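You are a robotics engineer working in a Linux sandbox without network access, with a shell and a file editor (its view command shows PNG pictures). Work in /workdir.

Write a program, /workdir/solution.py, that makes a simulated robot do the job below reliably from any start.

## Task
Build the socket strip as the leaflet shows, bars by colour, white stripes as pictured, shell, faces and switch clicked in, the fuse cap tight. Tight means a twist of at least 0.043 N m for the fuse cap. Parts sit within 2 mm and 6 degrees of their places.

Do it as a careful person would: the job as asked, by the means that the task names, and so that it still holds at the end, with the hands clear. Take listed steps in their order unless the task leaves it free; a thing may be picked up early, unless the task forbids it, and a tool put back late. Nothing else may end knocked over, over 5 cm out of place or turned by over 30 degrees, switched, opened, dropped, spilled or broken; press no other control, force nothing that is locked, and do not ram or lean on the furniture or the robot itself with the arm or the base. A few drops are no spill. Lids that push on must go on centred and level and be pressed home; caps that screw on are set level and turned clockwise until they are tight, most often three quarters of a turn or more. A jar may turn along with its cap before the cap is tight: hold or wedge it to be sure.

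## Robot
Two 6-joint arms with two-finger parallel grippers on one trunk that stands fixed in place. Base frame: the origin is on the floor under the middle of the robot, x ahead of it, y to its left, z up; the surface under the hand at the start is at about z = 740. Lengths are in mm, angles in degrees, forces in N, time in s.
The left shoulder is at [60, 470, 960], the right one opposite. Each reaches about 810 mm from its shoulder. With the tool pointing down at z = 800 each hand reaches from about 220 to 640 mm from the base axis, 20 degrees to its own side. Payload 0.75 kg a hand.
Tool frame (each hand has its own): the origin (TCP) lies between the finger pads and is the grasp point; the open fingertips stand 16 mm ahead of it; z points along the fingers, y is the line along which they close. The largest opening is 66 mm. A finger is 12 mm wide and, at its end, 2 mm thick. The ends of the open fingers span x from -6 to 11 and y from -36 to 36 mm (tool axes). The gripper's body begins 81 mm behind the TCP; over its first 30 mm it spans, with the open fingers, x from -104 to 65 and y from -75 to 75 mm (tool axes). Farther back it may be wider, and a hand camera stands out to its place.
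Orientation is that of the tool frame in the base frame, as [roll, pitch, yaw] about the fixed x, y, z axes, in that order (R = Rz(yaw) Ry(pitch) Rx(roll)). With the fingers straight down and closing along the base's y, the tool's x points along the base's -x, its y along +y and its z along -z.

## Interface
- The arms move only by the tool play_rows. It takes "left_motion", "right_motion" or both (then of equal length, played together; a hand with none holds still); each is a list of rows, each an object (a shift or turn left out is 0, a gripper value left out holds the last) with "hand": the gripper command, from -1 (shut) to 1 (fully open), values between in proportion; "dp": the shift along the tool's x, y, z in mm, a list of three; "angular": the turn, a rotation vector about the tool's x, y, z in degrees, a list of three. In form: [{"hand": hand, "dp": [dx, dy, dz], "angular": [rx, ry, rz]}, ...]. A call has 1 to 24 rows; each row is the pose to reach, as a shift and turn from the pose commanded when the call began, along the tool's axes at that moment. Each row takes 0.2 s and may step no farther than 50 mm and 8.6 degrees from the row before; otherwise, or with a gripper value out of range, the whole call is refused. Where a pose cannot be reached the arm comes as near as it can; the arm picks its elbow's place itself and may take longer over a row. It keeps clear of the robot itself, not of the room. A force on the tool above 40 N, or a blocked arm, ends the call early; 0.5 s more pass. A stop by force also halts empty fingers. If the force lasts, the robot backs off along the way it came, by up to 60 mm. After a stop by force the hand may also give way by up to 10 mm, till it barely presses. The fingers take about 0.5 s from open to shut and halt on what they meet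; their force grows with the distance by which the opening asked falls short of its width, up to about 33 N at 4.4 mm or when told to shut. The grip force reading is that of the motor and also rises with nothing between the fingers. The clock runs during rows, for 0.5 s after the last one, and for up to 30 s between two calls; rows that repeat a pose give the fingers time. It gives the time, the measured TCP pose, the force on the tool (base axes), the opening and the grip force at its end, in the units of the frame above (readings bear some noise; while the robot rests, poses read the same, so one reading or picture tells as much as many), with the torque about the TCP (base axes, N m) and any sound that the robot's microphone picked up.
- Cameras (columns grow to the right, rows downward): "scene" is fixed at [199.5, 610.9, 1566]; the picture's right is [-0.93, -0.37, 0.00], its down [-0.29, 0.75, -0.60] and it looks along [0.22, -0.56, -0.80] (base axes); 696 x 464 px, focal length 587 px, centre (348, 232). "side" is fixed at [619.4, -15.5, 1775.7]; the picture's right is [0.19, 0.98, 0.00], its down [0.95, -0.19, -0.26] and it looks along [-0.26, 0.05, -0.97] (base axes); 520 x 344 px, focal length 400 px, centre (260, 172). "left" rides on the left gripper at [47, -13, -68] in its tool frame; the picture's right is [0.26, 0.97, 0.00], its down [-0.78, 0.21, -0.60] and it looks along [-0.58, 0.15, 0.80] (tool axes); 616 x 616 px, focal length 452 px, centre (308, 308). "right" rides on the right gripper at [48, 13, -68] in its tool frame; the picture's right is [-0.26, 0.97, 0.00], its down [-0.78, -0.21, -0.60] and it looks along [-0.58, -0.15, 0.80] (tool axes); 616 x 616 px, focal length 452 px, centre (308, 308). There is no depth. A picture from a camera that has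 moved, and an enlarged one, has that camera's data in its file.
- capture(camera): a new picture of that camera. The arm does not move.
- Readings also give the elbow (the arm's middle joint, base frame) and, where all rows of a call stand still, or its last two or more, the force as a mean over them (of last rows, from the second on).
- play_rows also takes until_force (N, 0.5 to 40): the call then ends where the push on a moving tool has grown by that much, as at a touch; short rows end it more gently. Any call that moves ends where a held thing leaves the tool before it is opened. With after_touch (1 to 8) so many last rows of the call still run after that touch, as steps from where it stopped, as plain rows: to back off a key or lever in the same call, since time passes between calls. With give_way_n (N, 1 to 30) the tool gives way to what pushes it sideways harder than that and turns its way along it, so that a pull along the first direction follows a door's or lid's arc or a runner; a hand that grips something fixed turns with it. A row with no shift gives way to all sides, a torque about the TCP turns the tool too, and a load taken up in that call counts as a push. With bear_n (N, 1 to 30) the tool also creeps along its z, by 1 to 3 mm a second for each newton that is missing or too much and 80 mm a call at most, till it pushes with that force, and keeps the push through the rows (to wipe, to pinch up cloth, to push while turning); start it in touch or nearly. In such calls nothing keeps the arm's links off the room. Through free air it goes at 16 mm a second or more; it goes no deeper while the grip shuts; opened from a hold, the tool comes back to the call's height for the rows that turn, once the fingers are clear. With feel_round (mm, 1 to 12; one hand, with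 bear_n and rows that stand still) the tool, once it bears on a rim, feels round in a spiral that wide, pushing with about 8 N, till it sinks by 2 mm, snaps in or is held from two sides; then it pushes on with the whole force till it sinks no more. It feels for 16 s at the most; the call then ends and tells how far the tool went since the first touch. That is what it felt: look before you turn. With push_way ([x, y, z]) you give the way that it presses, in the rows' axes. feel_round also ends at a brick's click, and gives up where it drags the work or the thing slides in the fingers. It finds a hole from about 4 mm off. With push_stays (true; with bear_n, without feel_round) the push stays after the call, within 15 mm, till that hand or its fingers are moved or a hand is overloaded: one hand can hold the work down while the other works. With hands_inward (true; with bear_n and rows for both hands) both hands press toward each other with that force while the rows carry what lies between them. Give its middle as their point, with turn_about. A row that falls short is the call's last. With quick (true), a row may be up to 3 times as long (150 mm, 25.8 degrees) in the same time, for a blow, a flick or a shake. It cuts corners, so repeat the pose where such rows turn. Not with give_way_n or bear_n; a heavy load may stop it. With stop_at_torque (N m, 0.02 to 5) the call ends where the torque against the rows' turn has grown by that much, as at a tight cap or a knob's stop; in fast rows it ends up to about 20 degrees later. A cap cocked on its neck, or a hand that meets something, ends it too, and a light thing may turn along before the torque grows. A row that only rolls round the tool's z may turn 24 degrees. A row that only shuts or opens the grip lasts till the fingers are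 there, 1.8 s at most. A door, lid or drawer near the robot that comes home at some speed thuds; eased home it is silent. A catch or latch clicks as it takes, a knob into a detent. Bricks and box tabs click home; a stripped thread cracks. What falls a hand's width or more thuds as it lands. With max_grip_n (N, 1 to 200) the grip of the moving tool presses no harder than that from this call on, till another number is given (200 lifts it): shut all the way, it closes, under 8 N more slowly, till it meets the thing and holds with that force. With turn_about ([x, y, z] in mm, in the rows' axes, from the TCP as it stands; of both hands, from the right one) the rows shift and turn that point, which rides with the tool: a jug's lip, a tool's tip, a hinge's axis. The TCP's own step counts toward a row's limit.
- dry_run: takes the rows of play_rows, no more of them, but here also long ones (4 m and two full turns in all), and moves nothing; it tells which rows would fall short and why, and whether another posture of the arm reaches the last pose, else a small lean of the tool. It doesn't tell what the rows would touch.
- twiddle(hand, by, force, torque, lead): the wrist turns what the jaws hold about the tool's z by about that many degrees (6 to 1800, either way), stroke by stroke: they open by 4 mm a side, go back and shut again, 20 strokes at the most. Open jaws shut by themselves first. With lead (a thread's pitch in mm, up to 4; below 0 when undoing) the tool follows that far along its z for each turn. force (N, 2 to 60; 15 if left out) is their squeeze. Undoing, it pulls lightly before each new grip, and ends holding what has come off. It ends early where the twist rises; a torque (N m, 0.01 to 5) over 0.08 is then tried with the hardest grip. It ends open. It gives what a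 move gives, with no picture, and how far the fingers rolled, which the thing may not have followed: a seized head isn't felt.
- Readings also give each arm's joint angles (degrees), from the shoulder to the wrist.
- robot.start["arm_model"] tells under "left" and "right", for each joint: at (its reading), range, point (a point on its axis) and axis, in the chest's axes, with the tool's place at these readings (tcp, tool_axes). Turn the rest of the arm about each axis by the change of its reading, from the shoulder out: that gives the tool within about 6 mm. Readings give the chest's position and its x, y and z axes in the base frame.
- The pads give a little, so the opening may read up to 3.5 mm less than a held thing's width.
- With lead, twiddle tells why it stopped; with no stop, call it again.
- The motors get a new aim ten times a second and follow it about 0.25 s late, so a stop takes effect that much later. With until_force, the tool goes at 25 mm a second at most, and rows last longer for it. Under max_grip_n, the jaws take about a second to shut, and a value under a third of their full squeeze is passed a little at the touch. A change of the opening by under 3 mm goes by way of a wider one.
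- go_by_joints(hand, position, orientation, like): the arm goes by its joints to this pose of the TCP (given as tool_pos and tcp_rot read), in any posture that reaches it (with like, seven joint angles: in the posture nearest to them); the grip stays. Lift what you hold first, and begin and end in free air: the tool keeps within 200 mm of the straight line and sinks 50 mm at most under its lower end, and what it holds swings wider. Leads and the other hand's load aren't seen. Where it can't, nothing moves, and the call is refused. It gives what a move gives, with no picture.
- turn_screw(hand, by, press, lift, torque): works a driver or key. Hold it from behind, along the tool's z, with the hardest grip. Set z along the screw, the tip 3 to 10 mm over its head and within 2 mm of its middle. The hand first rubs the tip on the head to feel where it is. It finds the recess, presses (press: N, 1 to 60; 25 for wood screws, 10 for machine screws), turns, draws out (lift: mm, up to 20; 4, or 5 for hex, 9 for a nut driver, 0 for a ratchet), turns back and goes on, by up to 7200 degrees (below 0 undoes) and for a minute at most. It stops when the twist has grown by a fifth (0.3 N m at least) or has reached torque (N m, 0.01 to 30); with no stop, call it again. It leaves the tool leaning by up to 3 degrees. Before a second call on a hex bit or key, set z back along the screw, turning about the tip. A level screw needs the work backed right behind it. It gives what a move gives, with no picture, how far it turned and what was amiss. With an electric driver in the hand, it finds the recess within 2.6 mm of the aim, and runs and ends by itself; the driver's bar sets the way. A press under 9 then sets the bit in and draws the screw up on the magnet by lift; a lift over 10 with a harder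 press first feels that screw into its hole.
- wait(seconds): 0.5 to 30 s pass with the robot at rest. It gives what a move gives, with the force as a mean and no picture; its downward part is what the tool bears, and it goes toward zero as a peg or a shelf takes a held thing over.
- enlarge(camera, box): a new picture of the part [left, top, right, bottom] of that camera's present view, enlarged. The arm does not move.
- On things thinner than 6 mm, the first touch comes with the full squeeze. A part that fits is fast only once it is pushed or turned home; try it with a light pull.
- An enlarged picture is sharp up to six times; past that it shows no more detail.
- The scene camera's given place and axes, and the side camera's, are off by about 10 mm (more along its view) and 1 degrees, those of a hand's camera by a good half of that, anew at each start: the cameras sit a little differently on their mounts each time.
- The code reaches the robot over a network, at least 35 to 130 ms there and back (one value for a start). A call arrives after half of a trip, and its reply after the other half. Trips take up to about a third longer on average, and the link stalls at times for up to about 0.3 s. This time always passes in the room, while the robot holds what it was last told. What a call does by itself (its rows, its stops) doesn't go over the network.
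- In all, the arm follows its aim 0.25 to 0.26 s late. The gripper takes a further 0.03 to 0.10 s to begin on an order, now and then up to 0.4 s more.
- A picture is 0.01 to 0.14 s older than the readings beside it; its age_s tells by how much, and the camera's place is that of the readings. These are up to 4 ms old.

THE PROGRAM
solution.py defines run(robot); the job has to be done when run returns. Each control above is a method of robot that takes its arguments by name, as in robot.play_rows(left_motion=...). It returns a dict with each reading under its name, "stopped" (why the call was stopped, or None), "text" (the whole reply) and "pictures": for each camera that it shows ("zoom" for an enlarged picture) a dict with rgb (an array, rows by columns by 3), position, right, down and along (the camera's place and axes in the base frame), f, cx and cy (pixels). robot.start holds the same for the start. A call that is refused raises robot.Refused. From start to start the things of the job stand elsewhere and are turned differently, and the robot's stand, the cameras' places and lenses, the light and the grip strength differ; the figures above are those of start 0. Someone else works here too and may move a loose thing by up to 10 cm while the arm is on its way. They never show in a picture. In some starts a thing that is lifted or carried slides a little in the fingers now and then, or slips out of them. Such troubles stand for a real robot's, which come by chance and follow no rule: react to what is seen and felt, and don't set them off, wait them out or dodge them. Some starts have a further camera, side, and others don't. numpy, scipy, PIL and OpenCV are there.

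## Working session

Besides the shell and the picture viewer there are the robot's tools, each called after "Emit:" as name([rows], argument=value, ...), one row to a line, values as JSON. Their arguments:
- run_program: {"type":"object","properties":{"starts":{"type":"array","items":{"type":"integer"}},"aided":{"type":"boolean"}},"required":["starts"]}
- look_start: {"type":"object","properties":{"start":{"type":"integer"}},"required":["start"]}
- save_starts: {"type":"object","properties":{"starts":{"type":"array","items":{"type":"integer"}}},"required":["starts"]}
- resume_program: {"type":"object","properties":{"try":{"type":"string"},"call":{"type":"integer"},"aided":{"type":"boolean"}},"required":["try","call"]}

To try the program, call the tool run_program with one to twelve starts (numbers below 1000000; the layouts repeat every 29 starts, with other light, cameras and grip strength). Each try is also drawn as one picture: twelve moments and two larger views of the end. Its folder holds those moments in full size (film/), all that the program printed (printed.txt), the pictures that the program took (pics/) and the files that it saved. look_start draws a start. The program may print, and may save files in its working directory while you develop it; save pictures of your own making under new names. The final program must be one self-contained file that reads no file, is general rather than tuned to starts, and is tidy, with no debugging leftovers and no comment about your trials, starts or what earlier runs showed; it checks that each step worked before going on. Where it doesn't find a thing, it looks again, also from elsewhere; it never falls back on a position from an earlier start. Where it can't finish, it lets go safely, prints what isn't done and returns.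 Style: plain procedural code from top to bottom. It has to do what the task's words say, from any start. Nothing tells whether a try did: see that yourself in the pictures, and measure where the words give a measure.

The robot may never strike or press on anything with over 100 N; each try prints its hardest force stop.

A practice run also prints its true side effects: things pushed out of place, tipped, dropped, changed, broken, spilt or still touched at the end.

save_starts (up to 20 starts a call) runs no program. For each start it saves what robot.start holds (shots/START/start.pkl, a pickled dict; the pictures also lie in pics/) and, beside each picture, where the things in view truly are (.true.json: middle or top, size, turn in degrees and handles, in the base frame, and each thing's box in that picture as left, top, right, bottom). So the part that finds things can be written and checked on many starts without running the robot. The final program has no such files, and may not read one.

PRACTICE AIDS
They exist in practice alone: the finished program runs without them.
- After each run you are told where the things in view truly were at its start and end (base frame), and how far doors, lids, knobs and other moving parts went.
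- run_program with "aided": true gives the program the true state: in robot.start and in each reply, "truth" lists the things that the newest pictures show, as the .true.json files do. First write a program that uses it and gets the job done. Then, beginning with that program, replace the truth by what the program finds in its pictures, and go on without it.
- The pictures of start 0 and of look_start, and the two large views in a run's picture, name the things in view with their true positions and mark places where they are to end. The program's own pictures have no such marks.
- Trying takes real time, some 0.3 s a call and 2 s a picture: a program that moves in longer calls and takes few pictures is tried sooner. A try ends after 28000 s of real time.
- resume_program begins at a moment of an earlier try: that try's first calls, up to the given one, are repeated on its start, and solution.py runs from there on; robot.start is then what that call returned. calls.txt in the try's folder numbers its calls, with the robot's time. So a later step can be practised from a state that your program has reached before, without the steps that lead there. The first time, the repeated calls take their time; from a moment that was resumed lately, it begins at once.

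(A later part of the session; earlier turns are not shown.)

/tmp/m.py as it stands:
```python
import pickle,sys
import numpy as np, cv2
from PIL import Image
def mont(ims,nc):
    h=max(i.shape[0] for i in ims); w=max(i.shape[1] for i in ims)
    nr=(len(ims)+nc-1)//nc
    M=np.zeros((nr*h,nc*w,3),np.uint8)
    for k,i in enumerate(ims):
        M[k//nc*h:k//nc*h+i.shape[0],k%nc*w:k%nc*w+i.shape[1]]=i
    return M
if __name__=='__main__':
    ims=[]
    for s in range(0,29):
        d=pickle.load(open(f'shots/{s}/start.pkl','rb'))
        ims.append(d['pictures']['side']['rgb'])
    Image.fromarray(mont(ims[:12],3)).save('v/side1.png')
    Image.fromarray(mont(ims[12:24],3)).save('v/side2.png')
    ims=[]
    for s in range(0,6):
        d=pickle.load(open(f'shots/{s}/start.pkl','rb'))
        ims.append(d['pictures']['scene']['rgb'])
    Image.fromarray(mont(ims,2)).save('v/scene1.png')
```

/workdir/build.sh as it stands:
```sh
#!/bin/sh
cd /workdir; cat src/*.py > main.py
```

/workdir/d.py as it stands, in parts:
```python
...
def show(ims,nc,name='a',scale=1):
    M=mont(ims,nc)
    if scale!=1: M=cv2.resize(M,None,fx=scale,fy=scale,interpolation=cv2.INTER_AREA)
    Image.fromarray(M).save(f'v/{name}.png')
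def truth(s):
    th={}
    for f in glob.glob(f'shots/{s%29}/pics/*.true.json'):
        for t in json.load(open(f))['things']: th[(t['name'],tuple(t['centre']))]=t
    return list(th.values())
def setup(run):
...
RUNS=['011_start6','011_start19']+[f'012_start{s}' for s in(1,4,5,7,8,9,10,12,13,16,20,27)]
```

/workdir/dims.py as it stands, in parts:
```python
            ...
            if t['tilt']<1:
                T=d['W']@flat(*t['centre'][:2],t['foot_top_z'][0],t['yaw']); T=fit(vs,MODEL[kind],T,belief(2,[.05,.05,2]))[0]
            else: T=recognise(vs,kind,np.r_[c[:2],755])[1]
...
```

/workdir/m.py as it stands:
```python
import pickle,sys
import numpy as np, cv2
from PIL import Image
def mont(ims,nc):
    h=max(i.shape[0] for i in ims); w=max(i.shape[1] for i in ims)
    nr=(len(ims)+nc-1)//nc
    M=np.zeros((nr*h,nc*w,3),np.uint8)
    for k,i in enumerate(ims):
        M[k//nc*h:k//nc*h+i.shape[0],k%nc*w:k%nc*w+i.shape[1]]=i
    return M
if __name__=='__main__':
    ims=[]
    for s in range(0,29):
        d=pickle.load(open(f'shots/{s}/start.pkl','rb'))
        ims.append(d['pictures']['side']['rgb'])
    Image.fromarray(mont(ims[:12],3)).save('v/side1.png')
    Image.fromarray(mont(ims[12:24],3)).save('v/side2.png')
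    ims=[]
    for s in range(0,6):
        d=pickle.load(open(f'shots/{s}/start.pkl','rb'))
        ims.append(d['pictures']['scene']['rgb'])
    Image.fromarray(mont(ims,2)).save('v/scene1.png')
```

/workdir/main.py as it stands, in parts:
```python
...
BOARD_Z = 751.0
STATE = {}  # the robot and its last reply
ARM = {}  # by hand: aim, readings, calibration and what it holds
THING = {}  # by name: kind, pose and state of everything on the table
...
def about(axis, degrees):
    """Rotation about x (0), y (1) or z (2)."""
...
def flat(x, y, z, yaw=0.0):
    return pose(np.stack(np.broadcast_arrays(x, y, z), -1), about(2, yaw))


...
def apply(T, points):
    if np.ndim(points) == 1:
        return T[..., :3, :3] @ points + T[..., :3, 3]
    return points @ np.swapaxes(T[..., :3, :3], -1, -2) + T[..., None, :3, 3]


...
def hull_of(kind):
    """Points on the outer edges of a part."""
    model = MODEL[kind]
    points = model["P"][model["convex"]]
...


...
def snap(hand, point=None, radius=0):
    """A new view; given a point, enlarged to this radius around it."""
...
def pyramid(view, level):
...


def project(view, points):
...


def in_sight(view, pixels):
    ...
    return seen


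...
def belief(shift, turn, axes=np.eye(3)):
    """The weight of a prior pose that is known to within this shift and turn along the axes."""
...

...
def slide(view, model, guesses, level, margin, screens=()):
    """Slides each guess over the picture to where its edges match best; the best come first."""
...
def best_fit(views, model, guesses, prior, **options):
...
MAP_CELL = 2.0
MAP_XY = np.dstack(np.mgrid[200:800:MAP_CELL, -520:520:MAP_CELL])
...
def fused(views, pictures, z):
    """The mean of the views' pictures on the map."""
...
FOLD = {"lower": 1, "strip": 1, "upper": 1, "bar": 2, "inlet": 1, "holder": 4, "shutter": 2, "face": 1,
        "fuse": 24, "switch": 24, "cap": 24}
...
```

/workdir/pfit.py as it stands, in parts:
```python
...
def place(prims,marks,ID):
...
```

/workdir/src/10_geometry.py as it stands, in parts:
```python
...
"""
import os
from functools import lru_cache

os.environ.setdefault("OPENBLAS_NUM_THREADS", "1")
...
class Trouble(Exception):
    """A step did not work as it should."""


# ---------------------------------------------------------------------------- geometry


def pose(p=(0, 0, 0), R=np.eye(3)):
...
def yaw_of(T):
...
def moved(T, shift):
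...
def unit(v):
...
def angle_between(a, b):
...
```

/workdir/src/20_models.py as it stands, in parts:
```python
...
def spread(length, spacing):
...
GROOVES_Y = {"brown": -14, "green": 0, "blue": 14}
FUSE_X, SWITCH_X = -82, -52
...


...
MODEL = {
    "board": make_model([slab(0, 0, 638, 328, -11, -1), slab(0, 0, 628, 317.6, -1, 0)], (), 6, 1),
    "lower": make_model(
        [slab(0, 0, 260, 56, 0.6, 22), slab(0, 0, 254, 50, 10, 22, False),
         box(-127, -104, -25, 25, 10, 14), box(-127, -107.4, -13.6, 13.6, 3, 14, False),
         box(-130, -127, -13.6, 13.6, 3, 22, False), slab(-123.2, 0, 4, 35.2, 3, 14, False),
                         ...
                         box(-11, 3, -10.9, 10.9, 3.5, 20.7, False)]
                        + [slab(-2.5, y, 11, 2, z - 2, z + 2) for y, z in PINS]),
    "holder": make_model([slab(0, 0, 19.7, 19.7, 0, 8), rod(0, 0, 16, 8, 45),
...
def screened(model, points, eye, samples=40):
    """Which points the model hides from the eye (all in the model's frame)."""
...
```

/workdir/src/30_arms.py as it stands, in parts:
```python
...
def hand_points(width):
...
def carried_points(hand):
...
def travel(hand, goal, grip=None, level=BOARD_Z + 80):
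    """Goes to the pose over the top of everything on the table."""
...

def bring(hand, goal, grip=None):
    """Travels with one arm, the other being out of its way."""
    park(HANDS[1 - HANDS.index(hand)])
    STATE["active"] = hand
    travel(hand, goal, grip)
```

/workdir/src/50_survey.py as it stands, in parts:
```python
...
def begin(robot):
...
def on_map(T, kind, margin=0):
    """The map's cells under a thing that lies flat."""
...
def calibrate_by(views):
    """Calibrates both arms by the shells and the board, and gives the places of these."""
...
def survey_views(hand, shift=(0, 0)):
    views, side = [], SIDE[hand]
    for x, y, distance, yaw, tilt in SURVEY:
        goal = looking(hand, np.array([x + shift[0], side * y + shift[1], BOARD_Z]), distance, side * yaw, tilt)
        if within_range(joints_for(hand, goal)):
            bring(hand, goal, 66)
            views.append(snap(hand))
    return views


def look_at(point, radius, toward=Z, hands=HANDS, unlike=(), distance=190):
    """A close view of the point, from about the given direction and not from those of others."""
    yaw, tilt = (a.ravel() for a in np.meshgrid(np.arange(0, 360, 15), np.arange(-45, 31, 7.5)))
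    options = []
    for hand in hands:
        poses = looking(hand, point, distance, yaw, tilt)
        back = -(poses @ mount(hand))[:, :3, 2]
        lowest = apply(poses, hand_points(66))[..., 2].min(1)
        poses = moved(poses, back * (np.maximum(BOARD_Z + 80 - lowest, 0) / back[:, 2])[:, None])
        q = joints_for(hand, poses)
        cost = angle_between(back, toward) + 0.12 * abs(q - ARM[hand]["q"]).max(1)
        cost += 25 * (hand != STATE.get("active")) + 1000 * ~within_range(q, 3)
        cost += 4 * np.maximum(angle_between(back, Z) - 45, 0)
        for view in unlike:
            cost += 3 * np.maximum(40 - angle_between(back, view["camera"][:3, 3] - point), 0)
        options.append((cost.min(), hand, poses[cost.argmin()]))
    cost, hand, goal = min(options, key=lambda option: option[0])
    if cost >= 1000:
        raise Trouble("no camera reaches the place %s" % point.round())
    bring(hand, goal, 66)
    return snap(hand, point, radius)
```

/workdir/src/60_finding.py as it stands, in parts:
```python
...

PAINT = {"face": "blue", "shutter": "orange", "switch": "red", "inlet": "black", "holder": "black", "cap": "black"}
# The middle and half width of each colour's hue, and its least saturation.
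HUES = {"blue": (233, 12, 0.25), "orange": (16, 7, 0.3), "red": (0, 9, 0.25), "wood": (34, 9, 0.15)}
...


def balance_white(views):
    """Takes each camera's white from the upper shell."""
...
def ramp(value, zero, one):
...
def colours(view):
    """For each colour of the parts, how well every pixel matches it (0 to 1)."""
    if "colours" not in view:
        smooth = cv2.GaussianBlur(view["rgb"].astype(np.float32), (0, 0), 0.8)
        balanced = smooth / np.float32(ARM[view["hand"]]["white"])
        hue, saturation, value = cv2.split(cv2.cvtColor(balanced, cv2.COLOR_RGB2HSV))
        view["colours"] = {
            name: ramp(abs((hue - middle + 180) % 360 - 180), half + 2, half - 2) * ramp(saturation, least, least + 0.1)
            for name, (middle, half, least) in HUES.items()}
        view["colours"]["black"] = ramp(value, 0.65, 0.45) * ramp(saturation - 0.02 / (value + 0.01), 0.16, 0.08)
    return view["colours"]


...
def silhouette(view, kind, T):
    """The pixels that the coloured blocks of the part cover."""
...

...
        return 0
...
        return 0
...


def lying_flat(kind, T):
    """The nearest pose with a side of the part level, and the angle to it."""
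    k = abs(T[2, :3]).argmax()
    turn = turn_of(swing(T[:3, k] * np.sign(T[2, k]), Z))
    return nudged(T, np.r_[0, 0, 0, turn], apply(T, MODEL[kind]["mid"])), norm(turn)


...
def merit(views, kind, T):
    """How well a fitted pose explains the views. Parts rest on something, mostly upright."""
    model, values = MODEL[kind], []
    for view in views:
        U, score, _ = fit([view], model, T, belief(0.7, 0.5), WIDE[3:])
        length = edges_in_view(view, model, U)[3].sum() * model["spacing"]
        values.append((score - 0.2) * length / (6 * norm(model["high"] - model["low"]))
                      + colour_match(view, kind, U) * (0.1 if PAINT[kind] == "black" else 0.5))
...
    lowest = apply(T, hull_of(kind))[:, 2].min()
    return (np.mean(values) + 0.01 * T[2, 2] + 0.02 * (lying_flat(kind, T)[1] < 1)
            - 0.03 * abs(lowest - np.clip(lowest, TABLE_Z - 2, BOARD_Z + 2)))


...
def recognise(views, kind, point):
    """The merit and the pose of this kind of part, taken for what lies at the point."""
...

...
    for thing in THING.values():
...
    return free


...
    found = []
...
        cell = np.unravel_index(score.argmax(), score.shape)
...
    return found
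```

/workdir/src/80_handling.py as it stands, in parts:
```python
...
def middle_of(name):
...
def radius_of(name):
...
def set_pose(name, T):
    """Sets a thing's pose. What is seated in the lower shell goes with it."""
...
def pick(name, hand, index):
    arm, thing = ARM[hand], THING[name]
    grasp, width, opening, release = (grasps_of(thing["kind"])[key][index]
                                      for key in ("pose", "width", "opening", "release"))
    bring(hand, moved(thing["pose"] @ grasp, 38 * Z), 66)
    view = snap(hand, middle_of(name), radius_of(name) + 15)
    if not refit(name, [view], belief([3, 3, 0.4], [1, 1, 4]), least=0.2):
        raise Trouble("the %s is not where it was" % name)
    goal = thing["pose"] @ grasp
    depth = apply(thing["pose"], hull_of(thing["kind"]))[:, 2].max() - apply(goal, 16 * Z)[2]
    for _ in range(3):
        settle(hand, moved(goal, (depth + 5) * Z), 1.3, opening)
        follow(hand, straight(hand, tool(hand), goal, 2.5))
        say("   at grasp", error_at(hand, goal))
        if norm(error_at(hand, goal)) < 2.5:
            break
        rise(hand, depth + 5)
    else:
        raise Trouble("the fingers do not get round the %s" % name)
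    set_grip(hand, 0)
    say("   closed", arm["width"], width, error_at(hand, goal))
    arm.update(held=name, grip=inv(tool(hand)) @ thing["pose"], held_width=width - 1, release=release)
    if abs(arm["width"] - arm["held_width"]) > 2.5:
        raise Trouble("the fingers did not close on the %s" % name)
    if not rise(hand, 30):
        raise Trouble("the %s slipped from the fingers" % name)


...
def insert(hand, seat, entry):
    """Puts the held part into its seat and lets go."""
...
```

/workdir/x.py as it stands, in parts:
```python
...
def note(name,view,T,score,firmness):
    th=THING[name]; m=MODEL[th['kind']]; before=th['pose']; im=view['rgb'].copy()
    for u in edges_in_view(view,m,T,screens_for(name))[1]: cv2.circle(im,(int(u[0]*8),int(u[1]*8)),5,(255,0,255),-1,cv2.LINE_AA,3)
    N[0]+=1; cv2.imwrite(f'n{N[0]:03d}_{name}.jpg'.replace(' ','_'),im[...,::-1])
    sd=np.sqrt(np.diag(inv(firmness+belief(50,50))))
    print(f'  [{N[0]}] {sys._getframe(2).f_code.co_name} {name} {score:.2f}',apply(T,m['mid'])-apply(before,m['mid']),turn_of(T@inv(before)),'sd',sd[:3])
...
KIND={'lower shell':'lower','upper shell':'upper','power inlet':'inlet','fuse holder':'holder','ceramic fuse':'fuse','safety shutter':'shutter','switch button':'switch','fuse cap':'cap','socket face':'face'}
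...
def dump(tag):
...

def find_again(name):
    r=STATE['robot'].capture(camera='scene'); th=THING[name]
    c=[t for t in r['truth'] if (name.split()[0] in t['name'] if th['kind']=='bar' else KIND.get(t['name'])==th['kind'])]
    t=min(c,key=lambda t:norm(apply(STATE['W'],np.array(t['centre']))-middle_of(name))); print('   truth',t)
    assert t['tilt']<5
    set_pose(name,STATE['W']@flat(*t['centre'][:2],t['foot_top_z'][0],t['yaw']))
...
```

```bash
cd /workdir; export OPENBLAS_NUM_THREADS=1; python - <<'E'
s=open('src/60_finding.py').read()
s=s.replace('''        if kind == "face" and T[2, 2] > 0:
            stripe = project(view, apply(U, spread(20, 2) * 10 * X + [0, 19, 15]))
            u, v = stripe.astype(int).clip(0, len(view["free"]) - 1).T
            values[-1] += 0.2 * (1 - colours(view)["blue"][v, u].mean())
''','''        values[-1] += 0.12 * spot_match(view, kind, U)
''')
s=s.replace('''def lying_flat(''','''def spot_match(view, kind, T):
    """How well the part's light or dark spots show (-1 to 1)."""
    if kind not in SPOTS:
        return 0
    spots, sign = np.array(SPOTS[kind][0], float), SPOTS[kind][1]
    pixels = project(view, apply(T, spots))
    seen = in_sight(view, pixels) & ~screened(MODEL[kind], spots, apply(inv(T), view["camera"][:3, 3]))
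    if not seen.any():
        return 0
    light, (u, v) = pyramid(view, 0).min(2), np.round(pixels[seen]).astype(int).T
    usual = np.median(light[silhouette(view, kind, T) > 0])
    return np.tanh(2 * sign * (light[v, u] - usual)).sum() / len(spots)


def lying_flat(''')
s=s.replace('''"wood": (34, 9, 0.15)}
''','''"wood": (34, 9, 0.15)}
# Places on a part that are lighter (1) or darker (-1) than the rest of it.
SPOTS = {"face": ([(x, 19, 15.6) for x in (-8, 0, 8)], 1),
         "inlet": ([(-8.4, y, z) for y, z in PINS], 1),
         "cap": ([(x, y, -0.3) for x in (-1, 1) for y in (-1, 1)], -1)}
''')
s+='''

def vacant():
    """The map's cells that no known thing covers."""
    free = np.ones(MAP_XY.shape[:2], bool)
    for thing in THING.values():
        if thing["pose"] is not None:
            corners = apply(thing["pose"], hull_of(thing["kind"]))[:, :2]
            cells = np.round((corners - MAP_XY[0, 0]) / MAP_CELL).astype(np.int32)[:, ::-1]
            free &= cv2.fillConvexPoly(np.zeros(free.shape, np.uint8), cv2.convexHull(cells.copy()), 1) == 0
    return free


def blobs(views, colour):
    """Places where a patch of this colour and of a part's size lies, with its clearness."""
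    layer, seen = fused(views, [colours(view)[colour] for view in views], BOARD_Z + 5)
    layer = np.float32(layer * ndimage.binary_erosion(vacant(), iterations=2, border_value=1))
    size = {"blue": 18, "black": 8}.get(colour, 7) / MAP_CELL
    middle = cv2.GaussianBlur(layer, (0, 0), size / 2)
    around = [ndimage.shift(middle, 3 * size * about(2, a)[:2, 0], order=0) for a in range(0, 360, 30)]
    score = (middle - np.sort(around, 0)[-3]) * seen
    beyond = abs((MAP_XY - STATE["board"][:2, 3]) @ STATE["board"][:2, :2]) - MODEL["board"]["high"][:2]
    score *= ramp(beyond.max(2), 250, 50)
    found = []
    while score.max() > 0.08 and len(found) < 10:
        cell = np.unravel_index(score.argmax(), score.shape)
        found.append((score[cell], np.r_[MAP_XY[cell], BOARD_Z + 5]))
        score[norm(MAP_XY - MAP_XY[cell], axis=2) < 2.2 * size * MAP_CELL] = 0
    return found
'''
open('src/60_finding.py','w').write(s)
s=open('src/20_models.py').read()
s=s.replace("for y, z in ((-7, 10), (0, 14), (7, 10))])","for y, z in PINS])").replace("FUSE_X, SWITCH_X = -82, -52\n","FUSE_X, SWITCH_X = -82, -52\nPINS = ((-7, 10), (0, 14), (7, 10))\n")
open('src/20_models.py','w').write(s)
E
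./build.sh; cat > c.py <<'E'
from d import *
from x import KIND
ims=[]
for run in RUNS:
    d=setup(run); W=d['W']; TR=truth(int(run.split('start')[1]))
    for t in TR:
        if t['name']=='ceramic fuse': THING['block']=dict(kind='block',pose=W@flat(*t['centre'][:2],751,t['yaw']))
        if t['name'].startswith('green'): THING['rack']=dict(kind='rack',pose=W@flat(*t['centre'][:2],751,t['yaw']))
    out=run+' '
    for col in('blue','orange','red','black'):
        C=np.array([apply(W,np.array(t['centre'])) for t in TR if PAINT.get(KIND.get(t['name']))==col])
        out+=' | '
        for sc,p in blobs(d['S'],col)[:6]:
            e=norm(C[:,:2]-p[:2],axis=1).min(); out+=f'{sc:.2f}'[1:]+(f'({e:.0f}) ' if e<20 else 'x ')
    print(out)
    L=[fused(d['S'],[colours(v)[c] for v in d['S']],756)[0] for c in('wood','black','blue')]
    ims.append(np.uint8(255*np.dstack(L).clip(0,1))[::-1,::-1])
show(ims[:9],3)
E
python c.py
```

```text
011_start6  | .96(4) .96(3) .85(5) .44x .23x .20x  | .93(5) .69(5) .59(1) .26x .17(11) .12x  | .79(7) .17x .09x  | .54x .50(2) .50x .46x .45(7) .44x 
011_start19  | .97(3) .95(2) .93(3) .45x .45x .41x  | .96(1) .94(1) .75(8) .18x .13(15) .09(12)  | .82(2) .28x .22x .21x .15x .14x  | .79x .71x .67x .64x .59(10) .59x 
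012_start1  | .97(1) .96(8) .95(2) .40x .38x .37x  | .96(1) .95(2) .80(4) .24x .19(15) .11(14)  | .94(3) .22x .19x .18x .11x .10x  | .83(3) .72(3) .53(9) .51x .44x .43x 
012_start4  | .97(2) .97(3) .93(7) .36x .33x .18x  | .96(1) .96(2) .94(4) .17(15) .17(18) .14(14)  | .86(0) .10(16) .08x .08x  | .73(8) .72(4) .54x .54x .46x .45x 
012_start5  | .97(1) .96(5) .93(3) .34x .33x .26x  | .96(1) .95(3) .59(3) .20(19) .18(14) .17(14)  | .77(5) .41x .31x .17x .16x .12x  | .67(6) .66(3) .46x .44x .40x .39x 
012_start7  | .97(5) .93(7) .93(2) .40x .24x .16x  | .79(5) .76(7) .73(3) .19x .10x .09(18)  | .96(2) .21x .12x .10x  | .81(2) .68(1) .66(1) .48x .46x .44x 
012_start8  | .95(2) .95(5) .95(4) .42x .40x .39x  | .96(1) .78(7) .77(6) .16x .12(17)  | .86(3) .25x .23x .19x .17x .10x  | .77(3) .72(4) .64(1) .49x .41x .41x 
012_start9  | .96(2) .95(5) .88(10) .35x .33x .32x  | .96(1) .91(5) .61(6) .19x .19(14) .13(18)  | .76(8) .11x .10x .08x  | .74(6) .69(2) .62x .62(4) .53x .46x 
012_start10  | .97(0) .95(5) .95(4) .45x .39x .38x  | .97(2) .96(1) .95(3) .13(15)  | .84(2) .15x .15x .14x .13x .13x  | .78(1) .66(4) .60(1) .44x .43x .38x 
012_start12  | .97(4) .95(3) .94(5) .53x .39x .31x  | .95(3) .95(1) .93(1) .13(15)  | .81(4) .27x .21x .14x .13x .12x  | .67(1) .53(1) .50x .46(8) .46x .40x 
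012_start13  | .97(1) .97(3) .81(7) .46x .41x .39x  | .97(1) .97(1) .90(6)  | .94(6) .29(14) .24x .24x .13x .10x  | .75(4) .71(2) .53x .47(6) .46x .44x 
012_start16  | .97(5) .97(1) .94(5) .36x .28x .17x  | .96(2) .67(8) .65(5) .22(18) .14(14) .11x  | .93(3) .32(13) .25x .24x .13x  | .69(3) .65x .64(3) .57x .56x .56x 
012_start20  | .97(5) .96(3) .96(5) .62x .45x .38x  | .94(4) .93(3) .86(8) .42(12) .30(14) .16x  | .91(3) .46(13) .18x .13x .12x .12x  | .70(5) .66(6) .54(3) .53x .44x .43x 
012_start27  | .92(6) .87(8) .82(7) .31x .27x .24x  | .97(2) .95(3) .94(2) .27(14) .12x  | .95(2) .17(15) .16x .15x .15x .14x  | .76(5) .67(2) .48x .40x .37(5) .34x 
```

View /workdir/v/a.png

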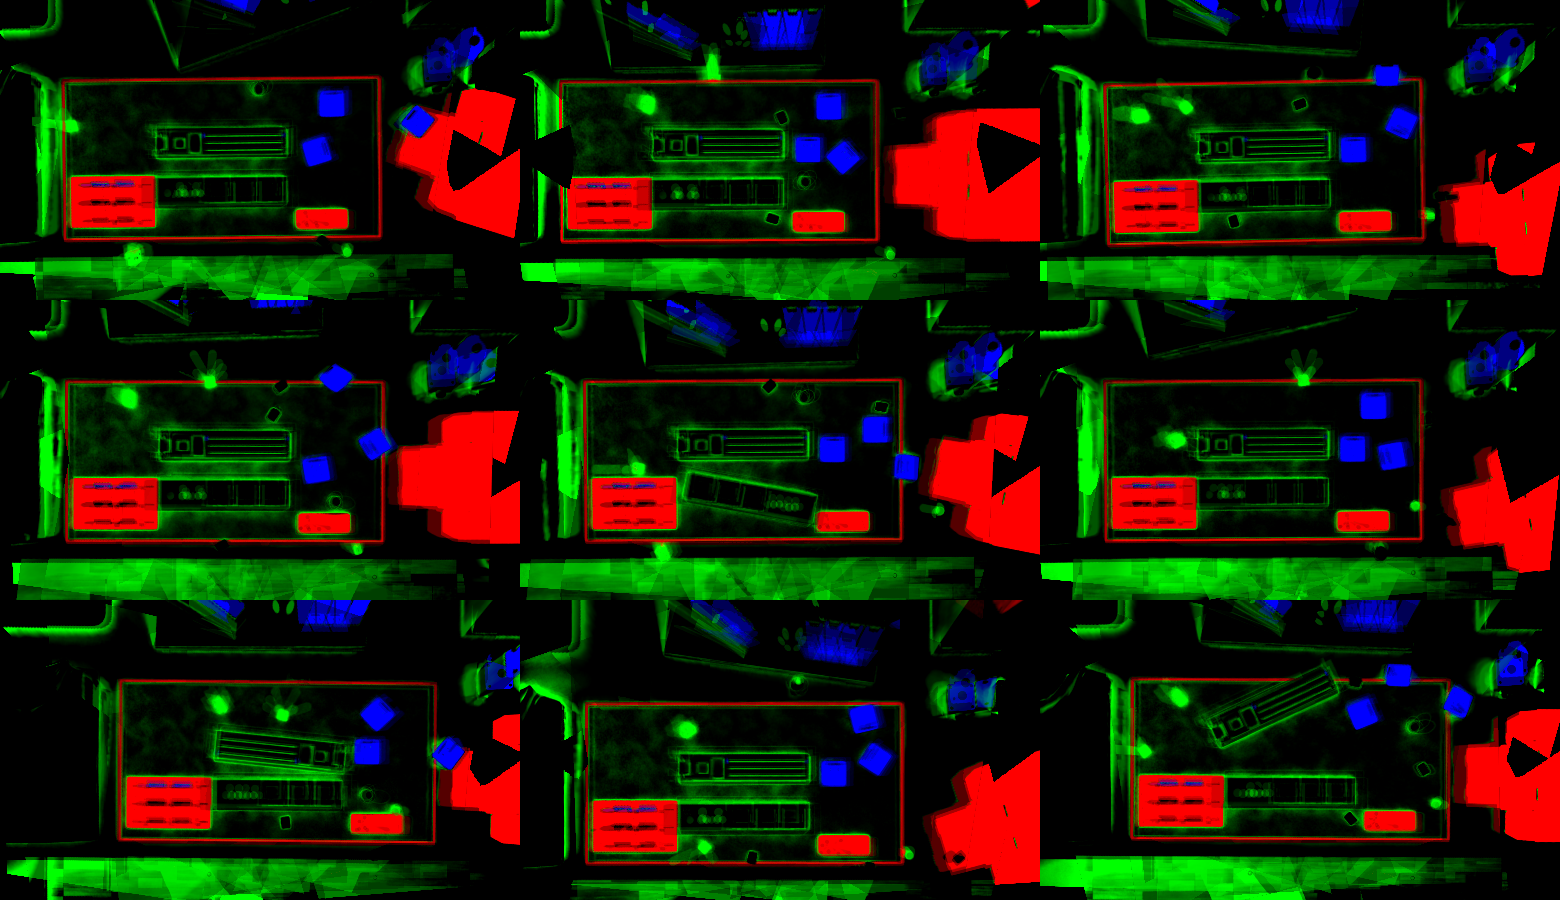

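```bash
cd /workdir; export OPENBLAS_NUM_THREADS=1; sed -i 's/len(found) < 10/len(found) < 16/' src/60_finding.py; ./build.sh; cat > c.py <<'E'
from d import *
from x import KIND
R={}
for run in RUNS:
    d=setup(run); W=d['W']; TR=truth(int(run.split('start')[1]))
    for t in TR:
        if t['name']=='ceramic fuse': THING['block']=dict(kind='block',pose=W@flat(*t['centre'][:2],751,t['yaw']))
        if t['name'].startswith('green'): THING['rack']=dict(kind='rack',pose=W@flat(*t['centre'][:2],751,t['yaw']))
    C=np.array([apply(W,np.array(t['centre'])) for t in TR if PAINT.get(KIND.get(t['name']))=='black'])
    for var in('old','.5','.4','.3','hat','hat2'):
        for v in d['S']:
            sm=cv2.GaussianBlur(v['rgb'].astype(np.float32),(0,0),.8)/np.float32(ARM[v['hand']]['white']); h,s,val=cv2.split(cv2.cvtColor(sm,cv2.COLOR_RGB2HSV))
            neutral=ramp(s-.02/(val+.01),.16,.08); L=np.log(val+.03)
            if var=='old': b=ramp(val,.65,.45)*neutral
            elif var.startswith('hat'):
                bg=np.log(cv2.medianBlur(np.uint8(np.clip(val*160,0,255)),81)/160+.03); b=ramp(bg-L,*((.1,.5) if var=='hat' else (.2,.8)))*neutral
            else: b=ramp(val,float(var)+.1,float(var)-.1)*neutral
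            colours(v)['black']=np.float32(b)
        B=blobs(d['S'],'black'); P=np.array([p for _,p in B])
        ranks=[next((k+1 for k,p in enumerate(P) if norm(p[:2]-c[:2])<14),99) for c in C]
        R.setdefault(var,[]).append(max(ranks))
for k,v in R.items(): print(k,v)
E
python c.py
```

```text
old [16, 15, 3, 7, 9, 3, 3, 4, 3, 4, 4, 99, 3, 5]
.5 [10, 99, 3, 6, 6, 3, 3, 4, 3, 5, 5, 99, 3, 11]
.4 [13, 10, 3, 3, 5, 3, 3, 5, 3, 6, 6, 3, 3, 7]
.3 [14, 8, 3, 3, 99, 3, 3, 5, 3, 5, 7, 5, 3, 6]
hat [3, 10, 5, 5, 8, 5, 3, 4, 3, 3, 6, 3, 3, 4]
hat2 [4, 99, 3, 5, 5, 7, 3, 5, 3, 3, 4, 3, 3, 3]
```

```bash
cd /workdir; export OPENBLAS_NUM_THREADS=1; cat > c.py <<'E'
from d import *
ims=[]
for run in RUNS[:8]:
    d=setup(run); W=d['W']; TR=truth(int(run.split('start')[1])); o=run
    for t in TR:
        if 'bar' in t['name']:
            T=W@flat(*t['centre'][:2],t['foot_top_z'][0],t['yaw']); H=[]
            for v in d['S']:
                for xs in ((-30,-20,20,30),(-50,0,50)):
                    px=project(v,apply(T,np.array([(x,0,13 if len(xs)==4 else 20) for x in xs]))); ok=in_sight(v,px); u,w=np.round(px[ok]).astype(int).T
                    if ok.all(): H.append(np.r_[len(xs),np.median(v['rgb'][w,u]/ARM[v['hand']]['white'],0)])
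            H=np.array(H)
            for n in(4,3): o+=' '+t['name'][:3]+str(cv2.cvtColor(np.float32(np.median(H[H[:,0]==n,1:],0))[None,None],cv2.COLOR_RGB2HSV)[0,0].round(2).tolist()).replace('000000','')[:0]+np.array2string(cv2.cvtColor(np.float32(np.median(H[H[:,0]==n,1:],0))[None,None],cv2.COLOR_RGB2HSV)[0,0],precision=1)
    print(o)
    for v in d['V']:
        if ('fuse' in v['name'] and 'cer' in v['name'] or 'green' in v['name']) and len(ims)<10: ims.append(cv2.resize(v['rgb'],(320,320),interpolation=cv2.INTER_AREA))
print({v['name'] for v in d['V']})
show(ims,5)
E
python c.py
```

```text
011_start6 bro[24.3  0.5  0.7] bro[39.1  0.6  0.7] gre[107.    0.5   0.8] gre[47.1  0.7  0.6] blu[224.5   0.5   0.9] blu[50.2  0.7  0.6]
011_start19 bro[23.   0.5  0.6] bro[41.2  0.7  0.7] gre[115.6   0.5   0.8] gre[43.   0.7  0.6] blu[218.7   0.6   0.9] blu[39.3  0.7  0.5]
012_start1 bro[20.2  0.5  0.7] bro[40.5  0.5  0.8] gre[111.7   0.5   0.8] gre[52.5  0.4  0.8] blu[222.4   0.5   1. ] blu[20.1  0.2  0.8]
012_start4 bro[18.8  0.5  0.7] bro[47.4  0.6  0.7] gre[104.3   0.5   0.8] gre[51.6  0.5  0.7] blu[223.2   0.5   1. ] blu[40.   0.2  0.8]
012_start5 bro[18.8  0.5  0.7] bro[38.6  0.5  0.7] gre[107.6   0.5   0.8] gre[49.4  0.5  0.8] blu[228.    0.5   1. ] blu[41.7  0.3  0.7]
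012_start7 bro[18.8  0.5  0.7] bro[42.6  0.5  0.7] gre[111.7   0.5   0.8] gre[50.7  0.5  0.7] blu[228.4   0.6   1. ] blu[45.1  0.4  0.7]
012_start8 bro[22.3  0.5  0.5] bro[38.8  0.6  0.8] gre[119.    0.5   0.7] gre[40.   0.6  0.8] blu[217.1   0.6   0.9] blu[45.6  0.6  0.7]
012_start9 bro[19.8  0.5  0.6] bro[53.5  0.6  0.6] gre[109.7   0.5   0.8] gre[47.3  0.7  0.7] blu[230.4   0.6   1. ] blu[34.9  0.4  0.7]
{'switch button', 'ceramic fuse', 'fuse cap', 'green contact bar', 'socket face', 'safety shutter', 'fuse holder', 'survey', 'power inlet'}
```

View /workdir/v/a.png

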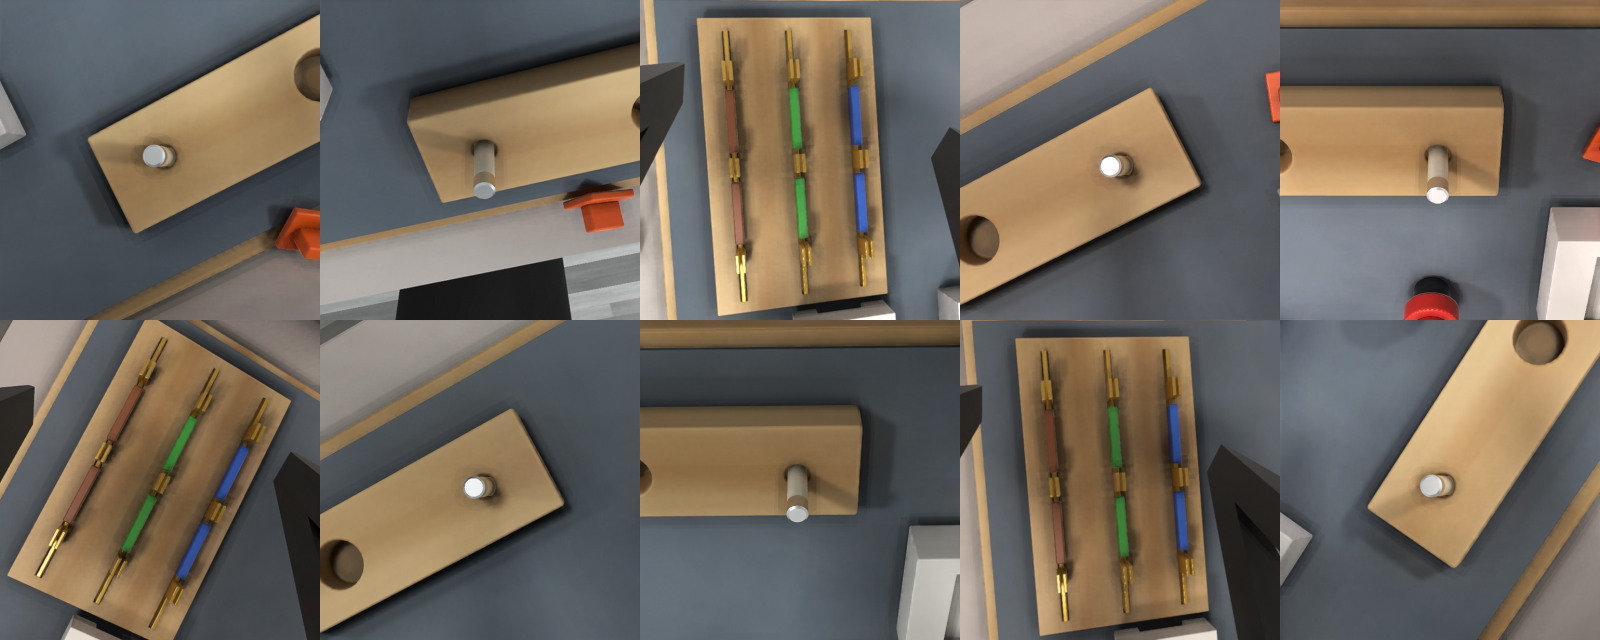

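```bash
cd /workdir; export OPENBLAS_NUM_THREADS=1; python - <<'E'
s=open('src/60_finding.py').read()
s=s.replace('''        view["colours"]["black"] = ramp(value, 0.65, 0.45) * ramp(saturation - 0.02 / (value + 0.01), 0.16, 0.08)
''','''        small = cv2.resize(value, None, fx=113 / view["f"], fy=113 / view["f"], interpolation=cv2.INTER_AREA)
        usual = cv2.resize(cv2.medianBlur(np.uint8(np.clip(160 * small, 0, 255)), 25), value.shape) / 160
        darker = np.log((usual + 0.03) / (value + 0.03))
        grey = ramp(saturation - 0.02 / (value + 0.01), 0.16, 0.08)
        view["colours"]["black"] = grey * (ramp(value, 0.5, 0.3) + ramp(darker, 0.1, 0.5)) / 2
        view["colours"]["white"] = grey * ramp(darker, -0.1, -0.4)
''')
s=s.replace('''PAINT = {"face": "blue", "shutter": "orange", "switch": "red", "inlet": "black", "holder": "black", "cap": "black"}''','''PAINT = {"face": "blue", "shutter": "orange", "switch": "red", "inlet": "black", "holder": "black",
         "cap": "black", "fuse": "white", "bar": "brass"}
SLEEVES = {"brown bar": "orange", "green bar": "green", "blue bar": "blue"}
LEAST_MERIT = {"blue": 0.45, "orange": 0.3, "red": 0.22, "black": 0.09, "white": 0.09, "brass": 0.09}''')
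s=s.replace('''HUES = {"blue": (233, 12, 0.25), "orange": (16, 7, 0.3), "red": (0, 9, 0.25), "wood": (34, 9, 0.15)}''','''HUES = {"blue": (230, 14, 0.25), "orange": (16, 7, 0.3), "red": (0, 9, 0.25), "wood": (34, 9, 0.15),
        "green": (115, 30, 0.25), "brass": (45, 10, 0.3)}''')
s=s.replace('''def vacant():
    """The map's cells that no known thing covers."""''','''def vacant(colour):
    """The map's cells where no known thing could be taken for a part of this colour."""''')
s=s.replace('''        if thing["pose"] is not None:
            corners''','''        alike = colour in ("black", "white", PAINT.get(thing["kind"])) or thing["kind"] == "bar"
        if alike and thing["pose"] is not None:
            corners''')
s=s.replace("vacant(), iter","vacant(colour), iter")
s+='''

def close_views(point, radius):
    views = []
    for _ in range(3):
        views.append(look_at(point, radius, unlike=views))
    return views


def examine(point, names):
    """Looks closely at the point, and gives the pose to that one of these parts that lies there."""
    kinds = sorted({THING[name]["kind"] for name in names})
    views = close_views(point, max(map(radius_of, names)) + 18)
    (value, T), kind = max(((recognise(views, kind, point), kind) for kind in kinds), key=lambda found: found[0][0])
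    middle = apply(T, MODEL[kind]["mid"])
    say("examine", point, kind, round(value, 2), middle, "tilt", angle_between(T[:3, 2], Z).round(), yaw_of(T).round())
    taken = [name for name, thing in THING.items() if thing["kind"] == kind and thing["pose"] is not None
             and norm(middle_of(name) - middle) < radius_of(name) / 2]
    if value < LEAST_MERIT[PAINT[kind]] or taken:
        return
    if kind == "inlet":
        views.append(look_at(middle, 35, toward=unit(0.9 * Z - T[:3, 0])))
        T = recognise(views, kind, middle)[1]
    name = next(name for name in names if THING[name]["kind"] == kind)
    THING[name]["pose"] = T
    note(name, views[-1], T, value, np.eye(6))


def missing(names):
    return [name for name in names if THING[name]["pose"] is None]


def find_parts(views, names, near=None):
    """Examines the patches of the parts' colours, the clearest first, until all are found."""
    paints = {name: SLEEVES.get(name) or PAINT[THING[name]["kind"]] for name in names}
    for colour in sorted(set(paints.values()), reverse=True):
        alike = [name for name in names if paints[name] == colour]
        found = blobs(views, colour)
        if near is not None:
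            found.sort(key=lambda blob: -blob[0] / (1 + (norm(blob[1] - near) / 150) ** 2))
        for _, point in found:
            if missing(alike) and vacant(colour)[tuple(np.int32((point[:2] - MAP_XY[0, 0]) / MAP_CELL))]:
                with suppress(OutOfReach):
                    examine(point, missing(alike))


def find_stands(views):
    """Finds the wooden rack and block on the board, and the bars and the fuse that stand in them."""
    wood = fused(views, [colours(view)["wood"] for view in views], BOARD_Z + 10)[0] > 0.5
    wood = ndimage.binary_fill_holes(wood & on_map(STATE["board"], "board", -8))
    labels, count = ndimage.label(ndimage.binary_opening(wood, iterations=4))
    boxes = [cv2.minAreaRect(np.float32(MAP_XY[labels == k + 1])) for k in range(count)]
    for kind in ("rack", "block"):
        model = MODEL[kind]
        misfits = [norm(sorted(size)[::-1] - (model["high"] - model["low"])[:2]) for _, size, _ in boxes]
        if min(misfits, default=99) > 40:
            raise Trouble("the %s is not to be seen" % kind)
        middle, (length, width), yaw = boxes[np.argmin(misfits)]
        guesses = [flat(*middle, BOARD_Z, yaw + 90 * (width > length) + turn) @ flat(-model["mid"][0], 0, 0)
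                   for turn in (0, 180)]
        close = [look_at(np.r_[middle, BOARD_Z + 10], 100, distance=240)]
        THING[kind]["pose"] = best_fit(close, model, guesses, belief([5, 5, 0.3], [0.1, 0.1, 3]))[0]
        note(kind, close[0], THING[kind]["pose"], 0, np.eye(6))
        if kind == "rack":
            find_bars(close[0])
    THING["fuse"]["pose"] = moved(THING["block"]["pose"], 2 * Z)


def find_bars(view):
    """Tells by their sleeves' colours which bar stands in which slot of the rack."""
    slots = THING["rack"]["pose"] @ flat(0, np.array([-35, 0, 35]), 2)
    sleeves = np.mgrid[-36:37:8, -2:3, 13:14].reshape(3, -1).T
    u, v = np.moveaxis(project(view, apply(slots, sleeves)).astype(int).clip(0, len(view["free"]) - 1), 2, 0)
    for name in missing(SLEEVES):
        share = colours(view)[SLEEVES[name]][v, u].mean(1)
        say(name, np.round(share * 100))
        if share.max() > 0.2:
            THING[name]["pose"] = slots[share.argmax()]


def find_flat(name):
    """Finds a big flat thing that is no longer quite where it was."""
    thing, views = THING[name], []
    model = MODEL[thing["kind"]]
    others = [middle_of(other) for other in ("lower", "upper") if other != name and other in THING]
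    guesses = list(thing["pose"] @ flat(*np.mgrid[-70:71:70, -70:71:70, 0:1, -48:49:6].reshape(4, -1)))
    for _ in range(3):
        views.append(look_at(middle_of(name), 400, unlike=views, distance=360))
        best = [T for T in slide(views[-1], model, guesses, 2, 14) if all(norm(T[:3, 3] - p) > 40 for p in others)]
        T, score, _ = best_fit(views[-1:], model, best[:8], belief([30, 30, 0.3], [0.2, 0.2, 6]))
        note(name, views[-1], T, score, np.eye(6))
        if score > 0.45:
            return set_pose(name, T)
    raise Trouble("the %s is not to be seen" % name)


def find_again(name):
    """Finds a thing that has shifted or fallen: first round its last place, then all over the table."""
    if name in ("lower", "upper"):
        return find_flat(name)
    near = middle_of(name) * [1, 1, 0] + (BOARD_Z + 5) * Z
    THING[name]["pose"], views = None, []
    if name in SLEEVES:
        find_flat("rack")
        find_bars(look_at(middle_of("rack"), 100, distance=240))
    if missing([name]):
        for _ in range(3):
            views.append(look_at(near, 400, unlike=views, distance=330))
        find_parts(views, [name], near)
    if missing([name]):
        find_parts(survey_views("left") + survey_views("right"), [name], near)
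    if missing([name]):
        raise Trouble("the %s is not to be seen" % name)


def survey():
    """Calibrates the arms and finds everything, with a second and third round from other places."""
    for name in ("lower", "upper", "rack", "block", "fuse", *SLEEVES, *LOOSE):
        THING[name] = dict(kind=next(word for word in name.split() if word in MODEL), pose=None)
    for shift in ((0, 0), (-30, 40), (20, -50)):
        views = survey_views("left", shift) + survey_views("right", shift)
        if missing(["lower"]):
            places = calibrate_by(views)
            if places is None:
                continue
            STATE["board"] = places["board"]
            THING["lower"]["pose"], THING["upper"]["pose"] = places["lower"], places["upper"]
            balance_white(views)
        with suppress(Trouble):
            if missing(["rack", "block", *SLEEVES]):
                find_stands(views)
            find_parts(views, missing(LOOSE))
        if not missing(THING):
            return
    raise Trouble("not found: " + ", ".join(missing(THING)))
'''
s=s.replace('''# The middle and half''','''LOOSE = ("inlet", "holder", "switch", "cap", *("%s %d" % (kind, k) for kind in ("shutter", "face") for k in (1, 2, 3)))
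# The middle and half''')
open('src/60_finding.py','w').write(s)
s=open('src/10_geometry.py').read()
s=s.replace('import os\n','import os\nfrom contextlib import suppress\n').replace('''    """A step did not work as it should."""
''','''    """A step did not work as it should."""


class OutOfReach(Trouble):
    """No arm gets to the place."""
''')
open('src/10_geometry.py','w').write(s)
s=open('src/50_survey.py').read()
s=s.replace('raise Trouble("no camera reaches','raise OutOfReach("no camera reaches')
s=s.replace("lowest = apply(poses, hand_points(66))[..., 2].min(1)","lowest = apply(poses, carried_points(hand))[..., 2].min(1)")
s=s.replace("    bring(hand, goal, 66)\n    return snap(hand, point, radius)","    bring(hand, goal)\n    return snap(hand, point, radius)")
s=s.replace("            bring(hand, goal, 66)\n","            bring(hand, goal)\n")
open('src/50_survey.py','w').write(s)
s=open('src/30_arms.py').read()
s=s.replace('''def bring(hand, goal, grip=None):
    """Travels with one arm, the other being out of its way."""''','''def bring(hand, goal):
    """Travels with one arm, the other being out of its way. Empty fingers open."""''').replace('''    travel(hand, goal, grip)
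''','''    travel(hand, goal, None if ARM[hand]["held"] else 66)
''')
open('src/30_arms.py','w').write(s)
s=open('src/80_handling.py').read()
s=s.replace("38 * Z), 66)","38 * Z))")
open('src/80_handling.py','w').write(s)
s=open('x.py').read()
s=s[:s.index('def find_again')]
s=s.replace("before=th['pose']","before=T if th['pose'] is None else th['pose']")
s+='''
def report(TR):
    tl=[t for t in TR if t['name']=='lower shell'][0]; W=STATE['W']=THING['lower']['pose']@inv(flat(*tl['centre'][:2],751,tl['yaw'])); o=[]
    for n,th in THING.items():
        c=[t for t in TR if (n.split()[0] in t['name'] and 'bar' in t['name'] if th['kind']=='bar' else KIND.get(t['name'])==th['kind'])]
        if not c or th['pose'] is None: continue
        t=min(c,key=lambda t:norm(apply(W,np.array(t['centre']))-middle_of(n))); e=norm(apply(W,np.array(t['centre']))-middle_of(n)); per=360/FOLD[th['kind']]
        dy=(yaw_of(inv(W)@th['pose'])-t['yaw']+per/2)%per-per/2 if per>20 and t['tilt']<60 else 0; dt=angle_between(th['pose'][:3,2],Z)-t['tilt']
        if e>3 or abs(dy)>4 or abs(dt)>4: o.append(f'{n} e{e:.0f} yaw{dy:.0f} tilt{dt:.0f}')
    print('REPORT',o,'t',STATE['reply']['time_s'],'cpu',round(time.process_time()))
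'''
open('x.py','w').write(s)
E
./build.sh; cat > solution.py <<'E'
import sys; sys.path.insert(0,'/workdir')
from x import *
def run(robot):
    begin(robot)
    try: survey()
    except Trouble as t: print(t)
    dump('survey'); report(robot.start['truth'])
E
python -c "import x"
```

```text
(no output)
```

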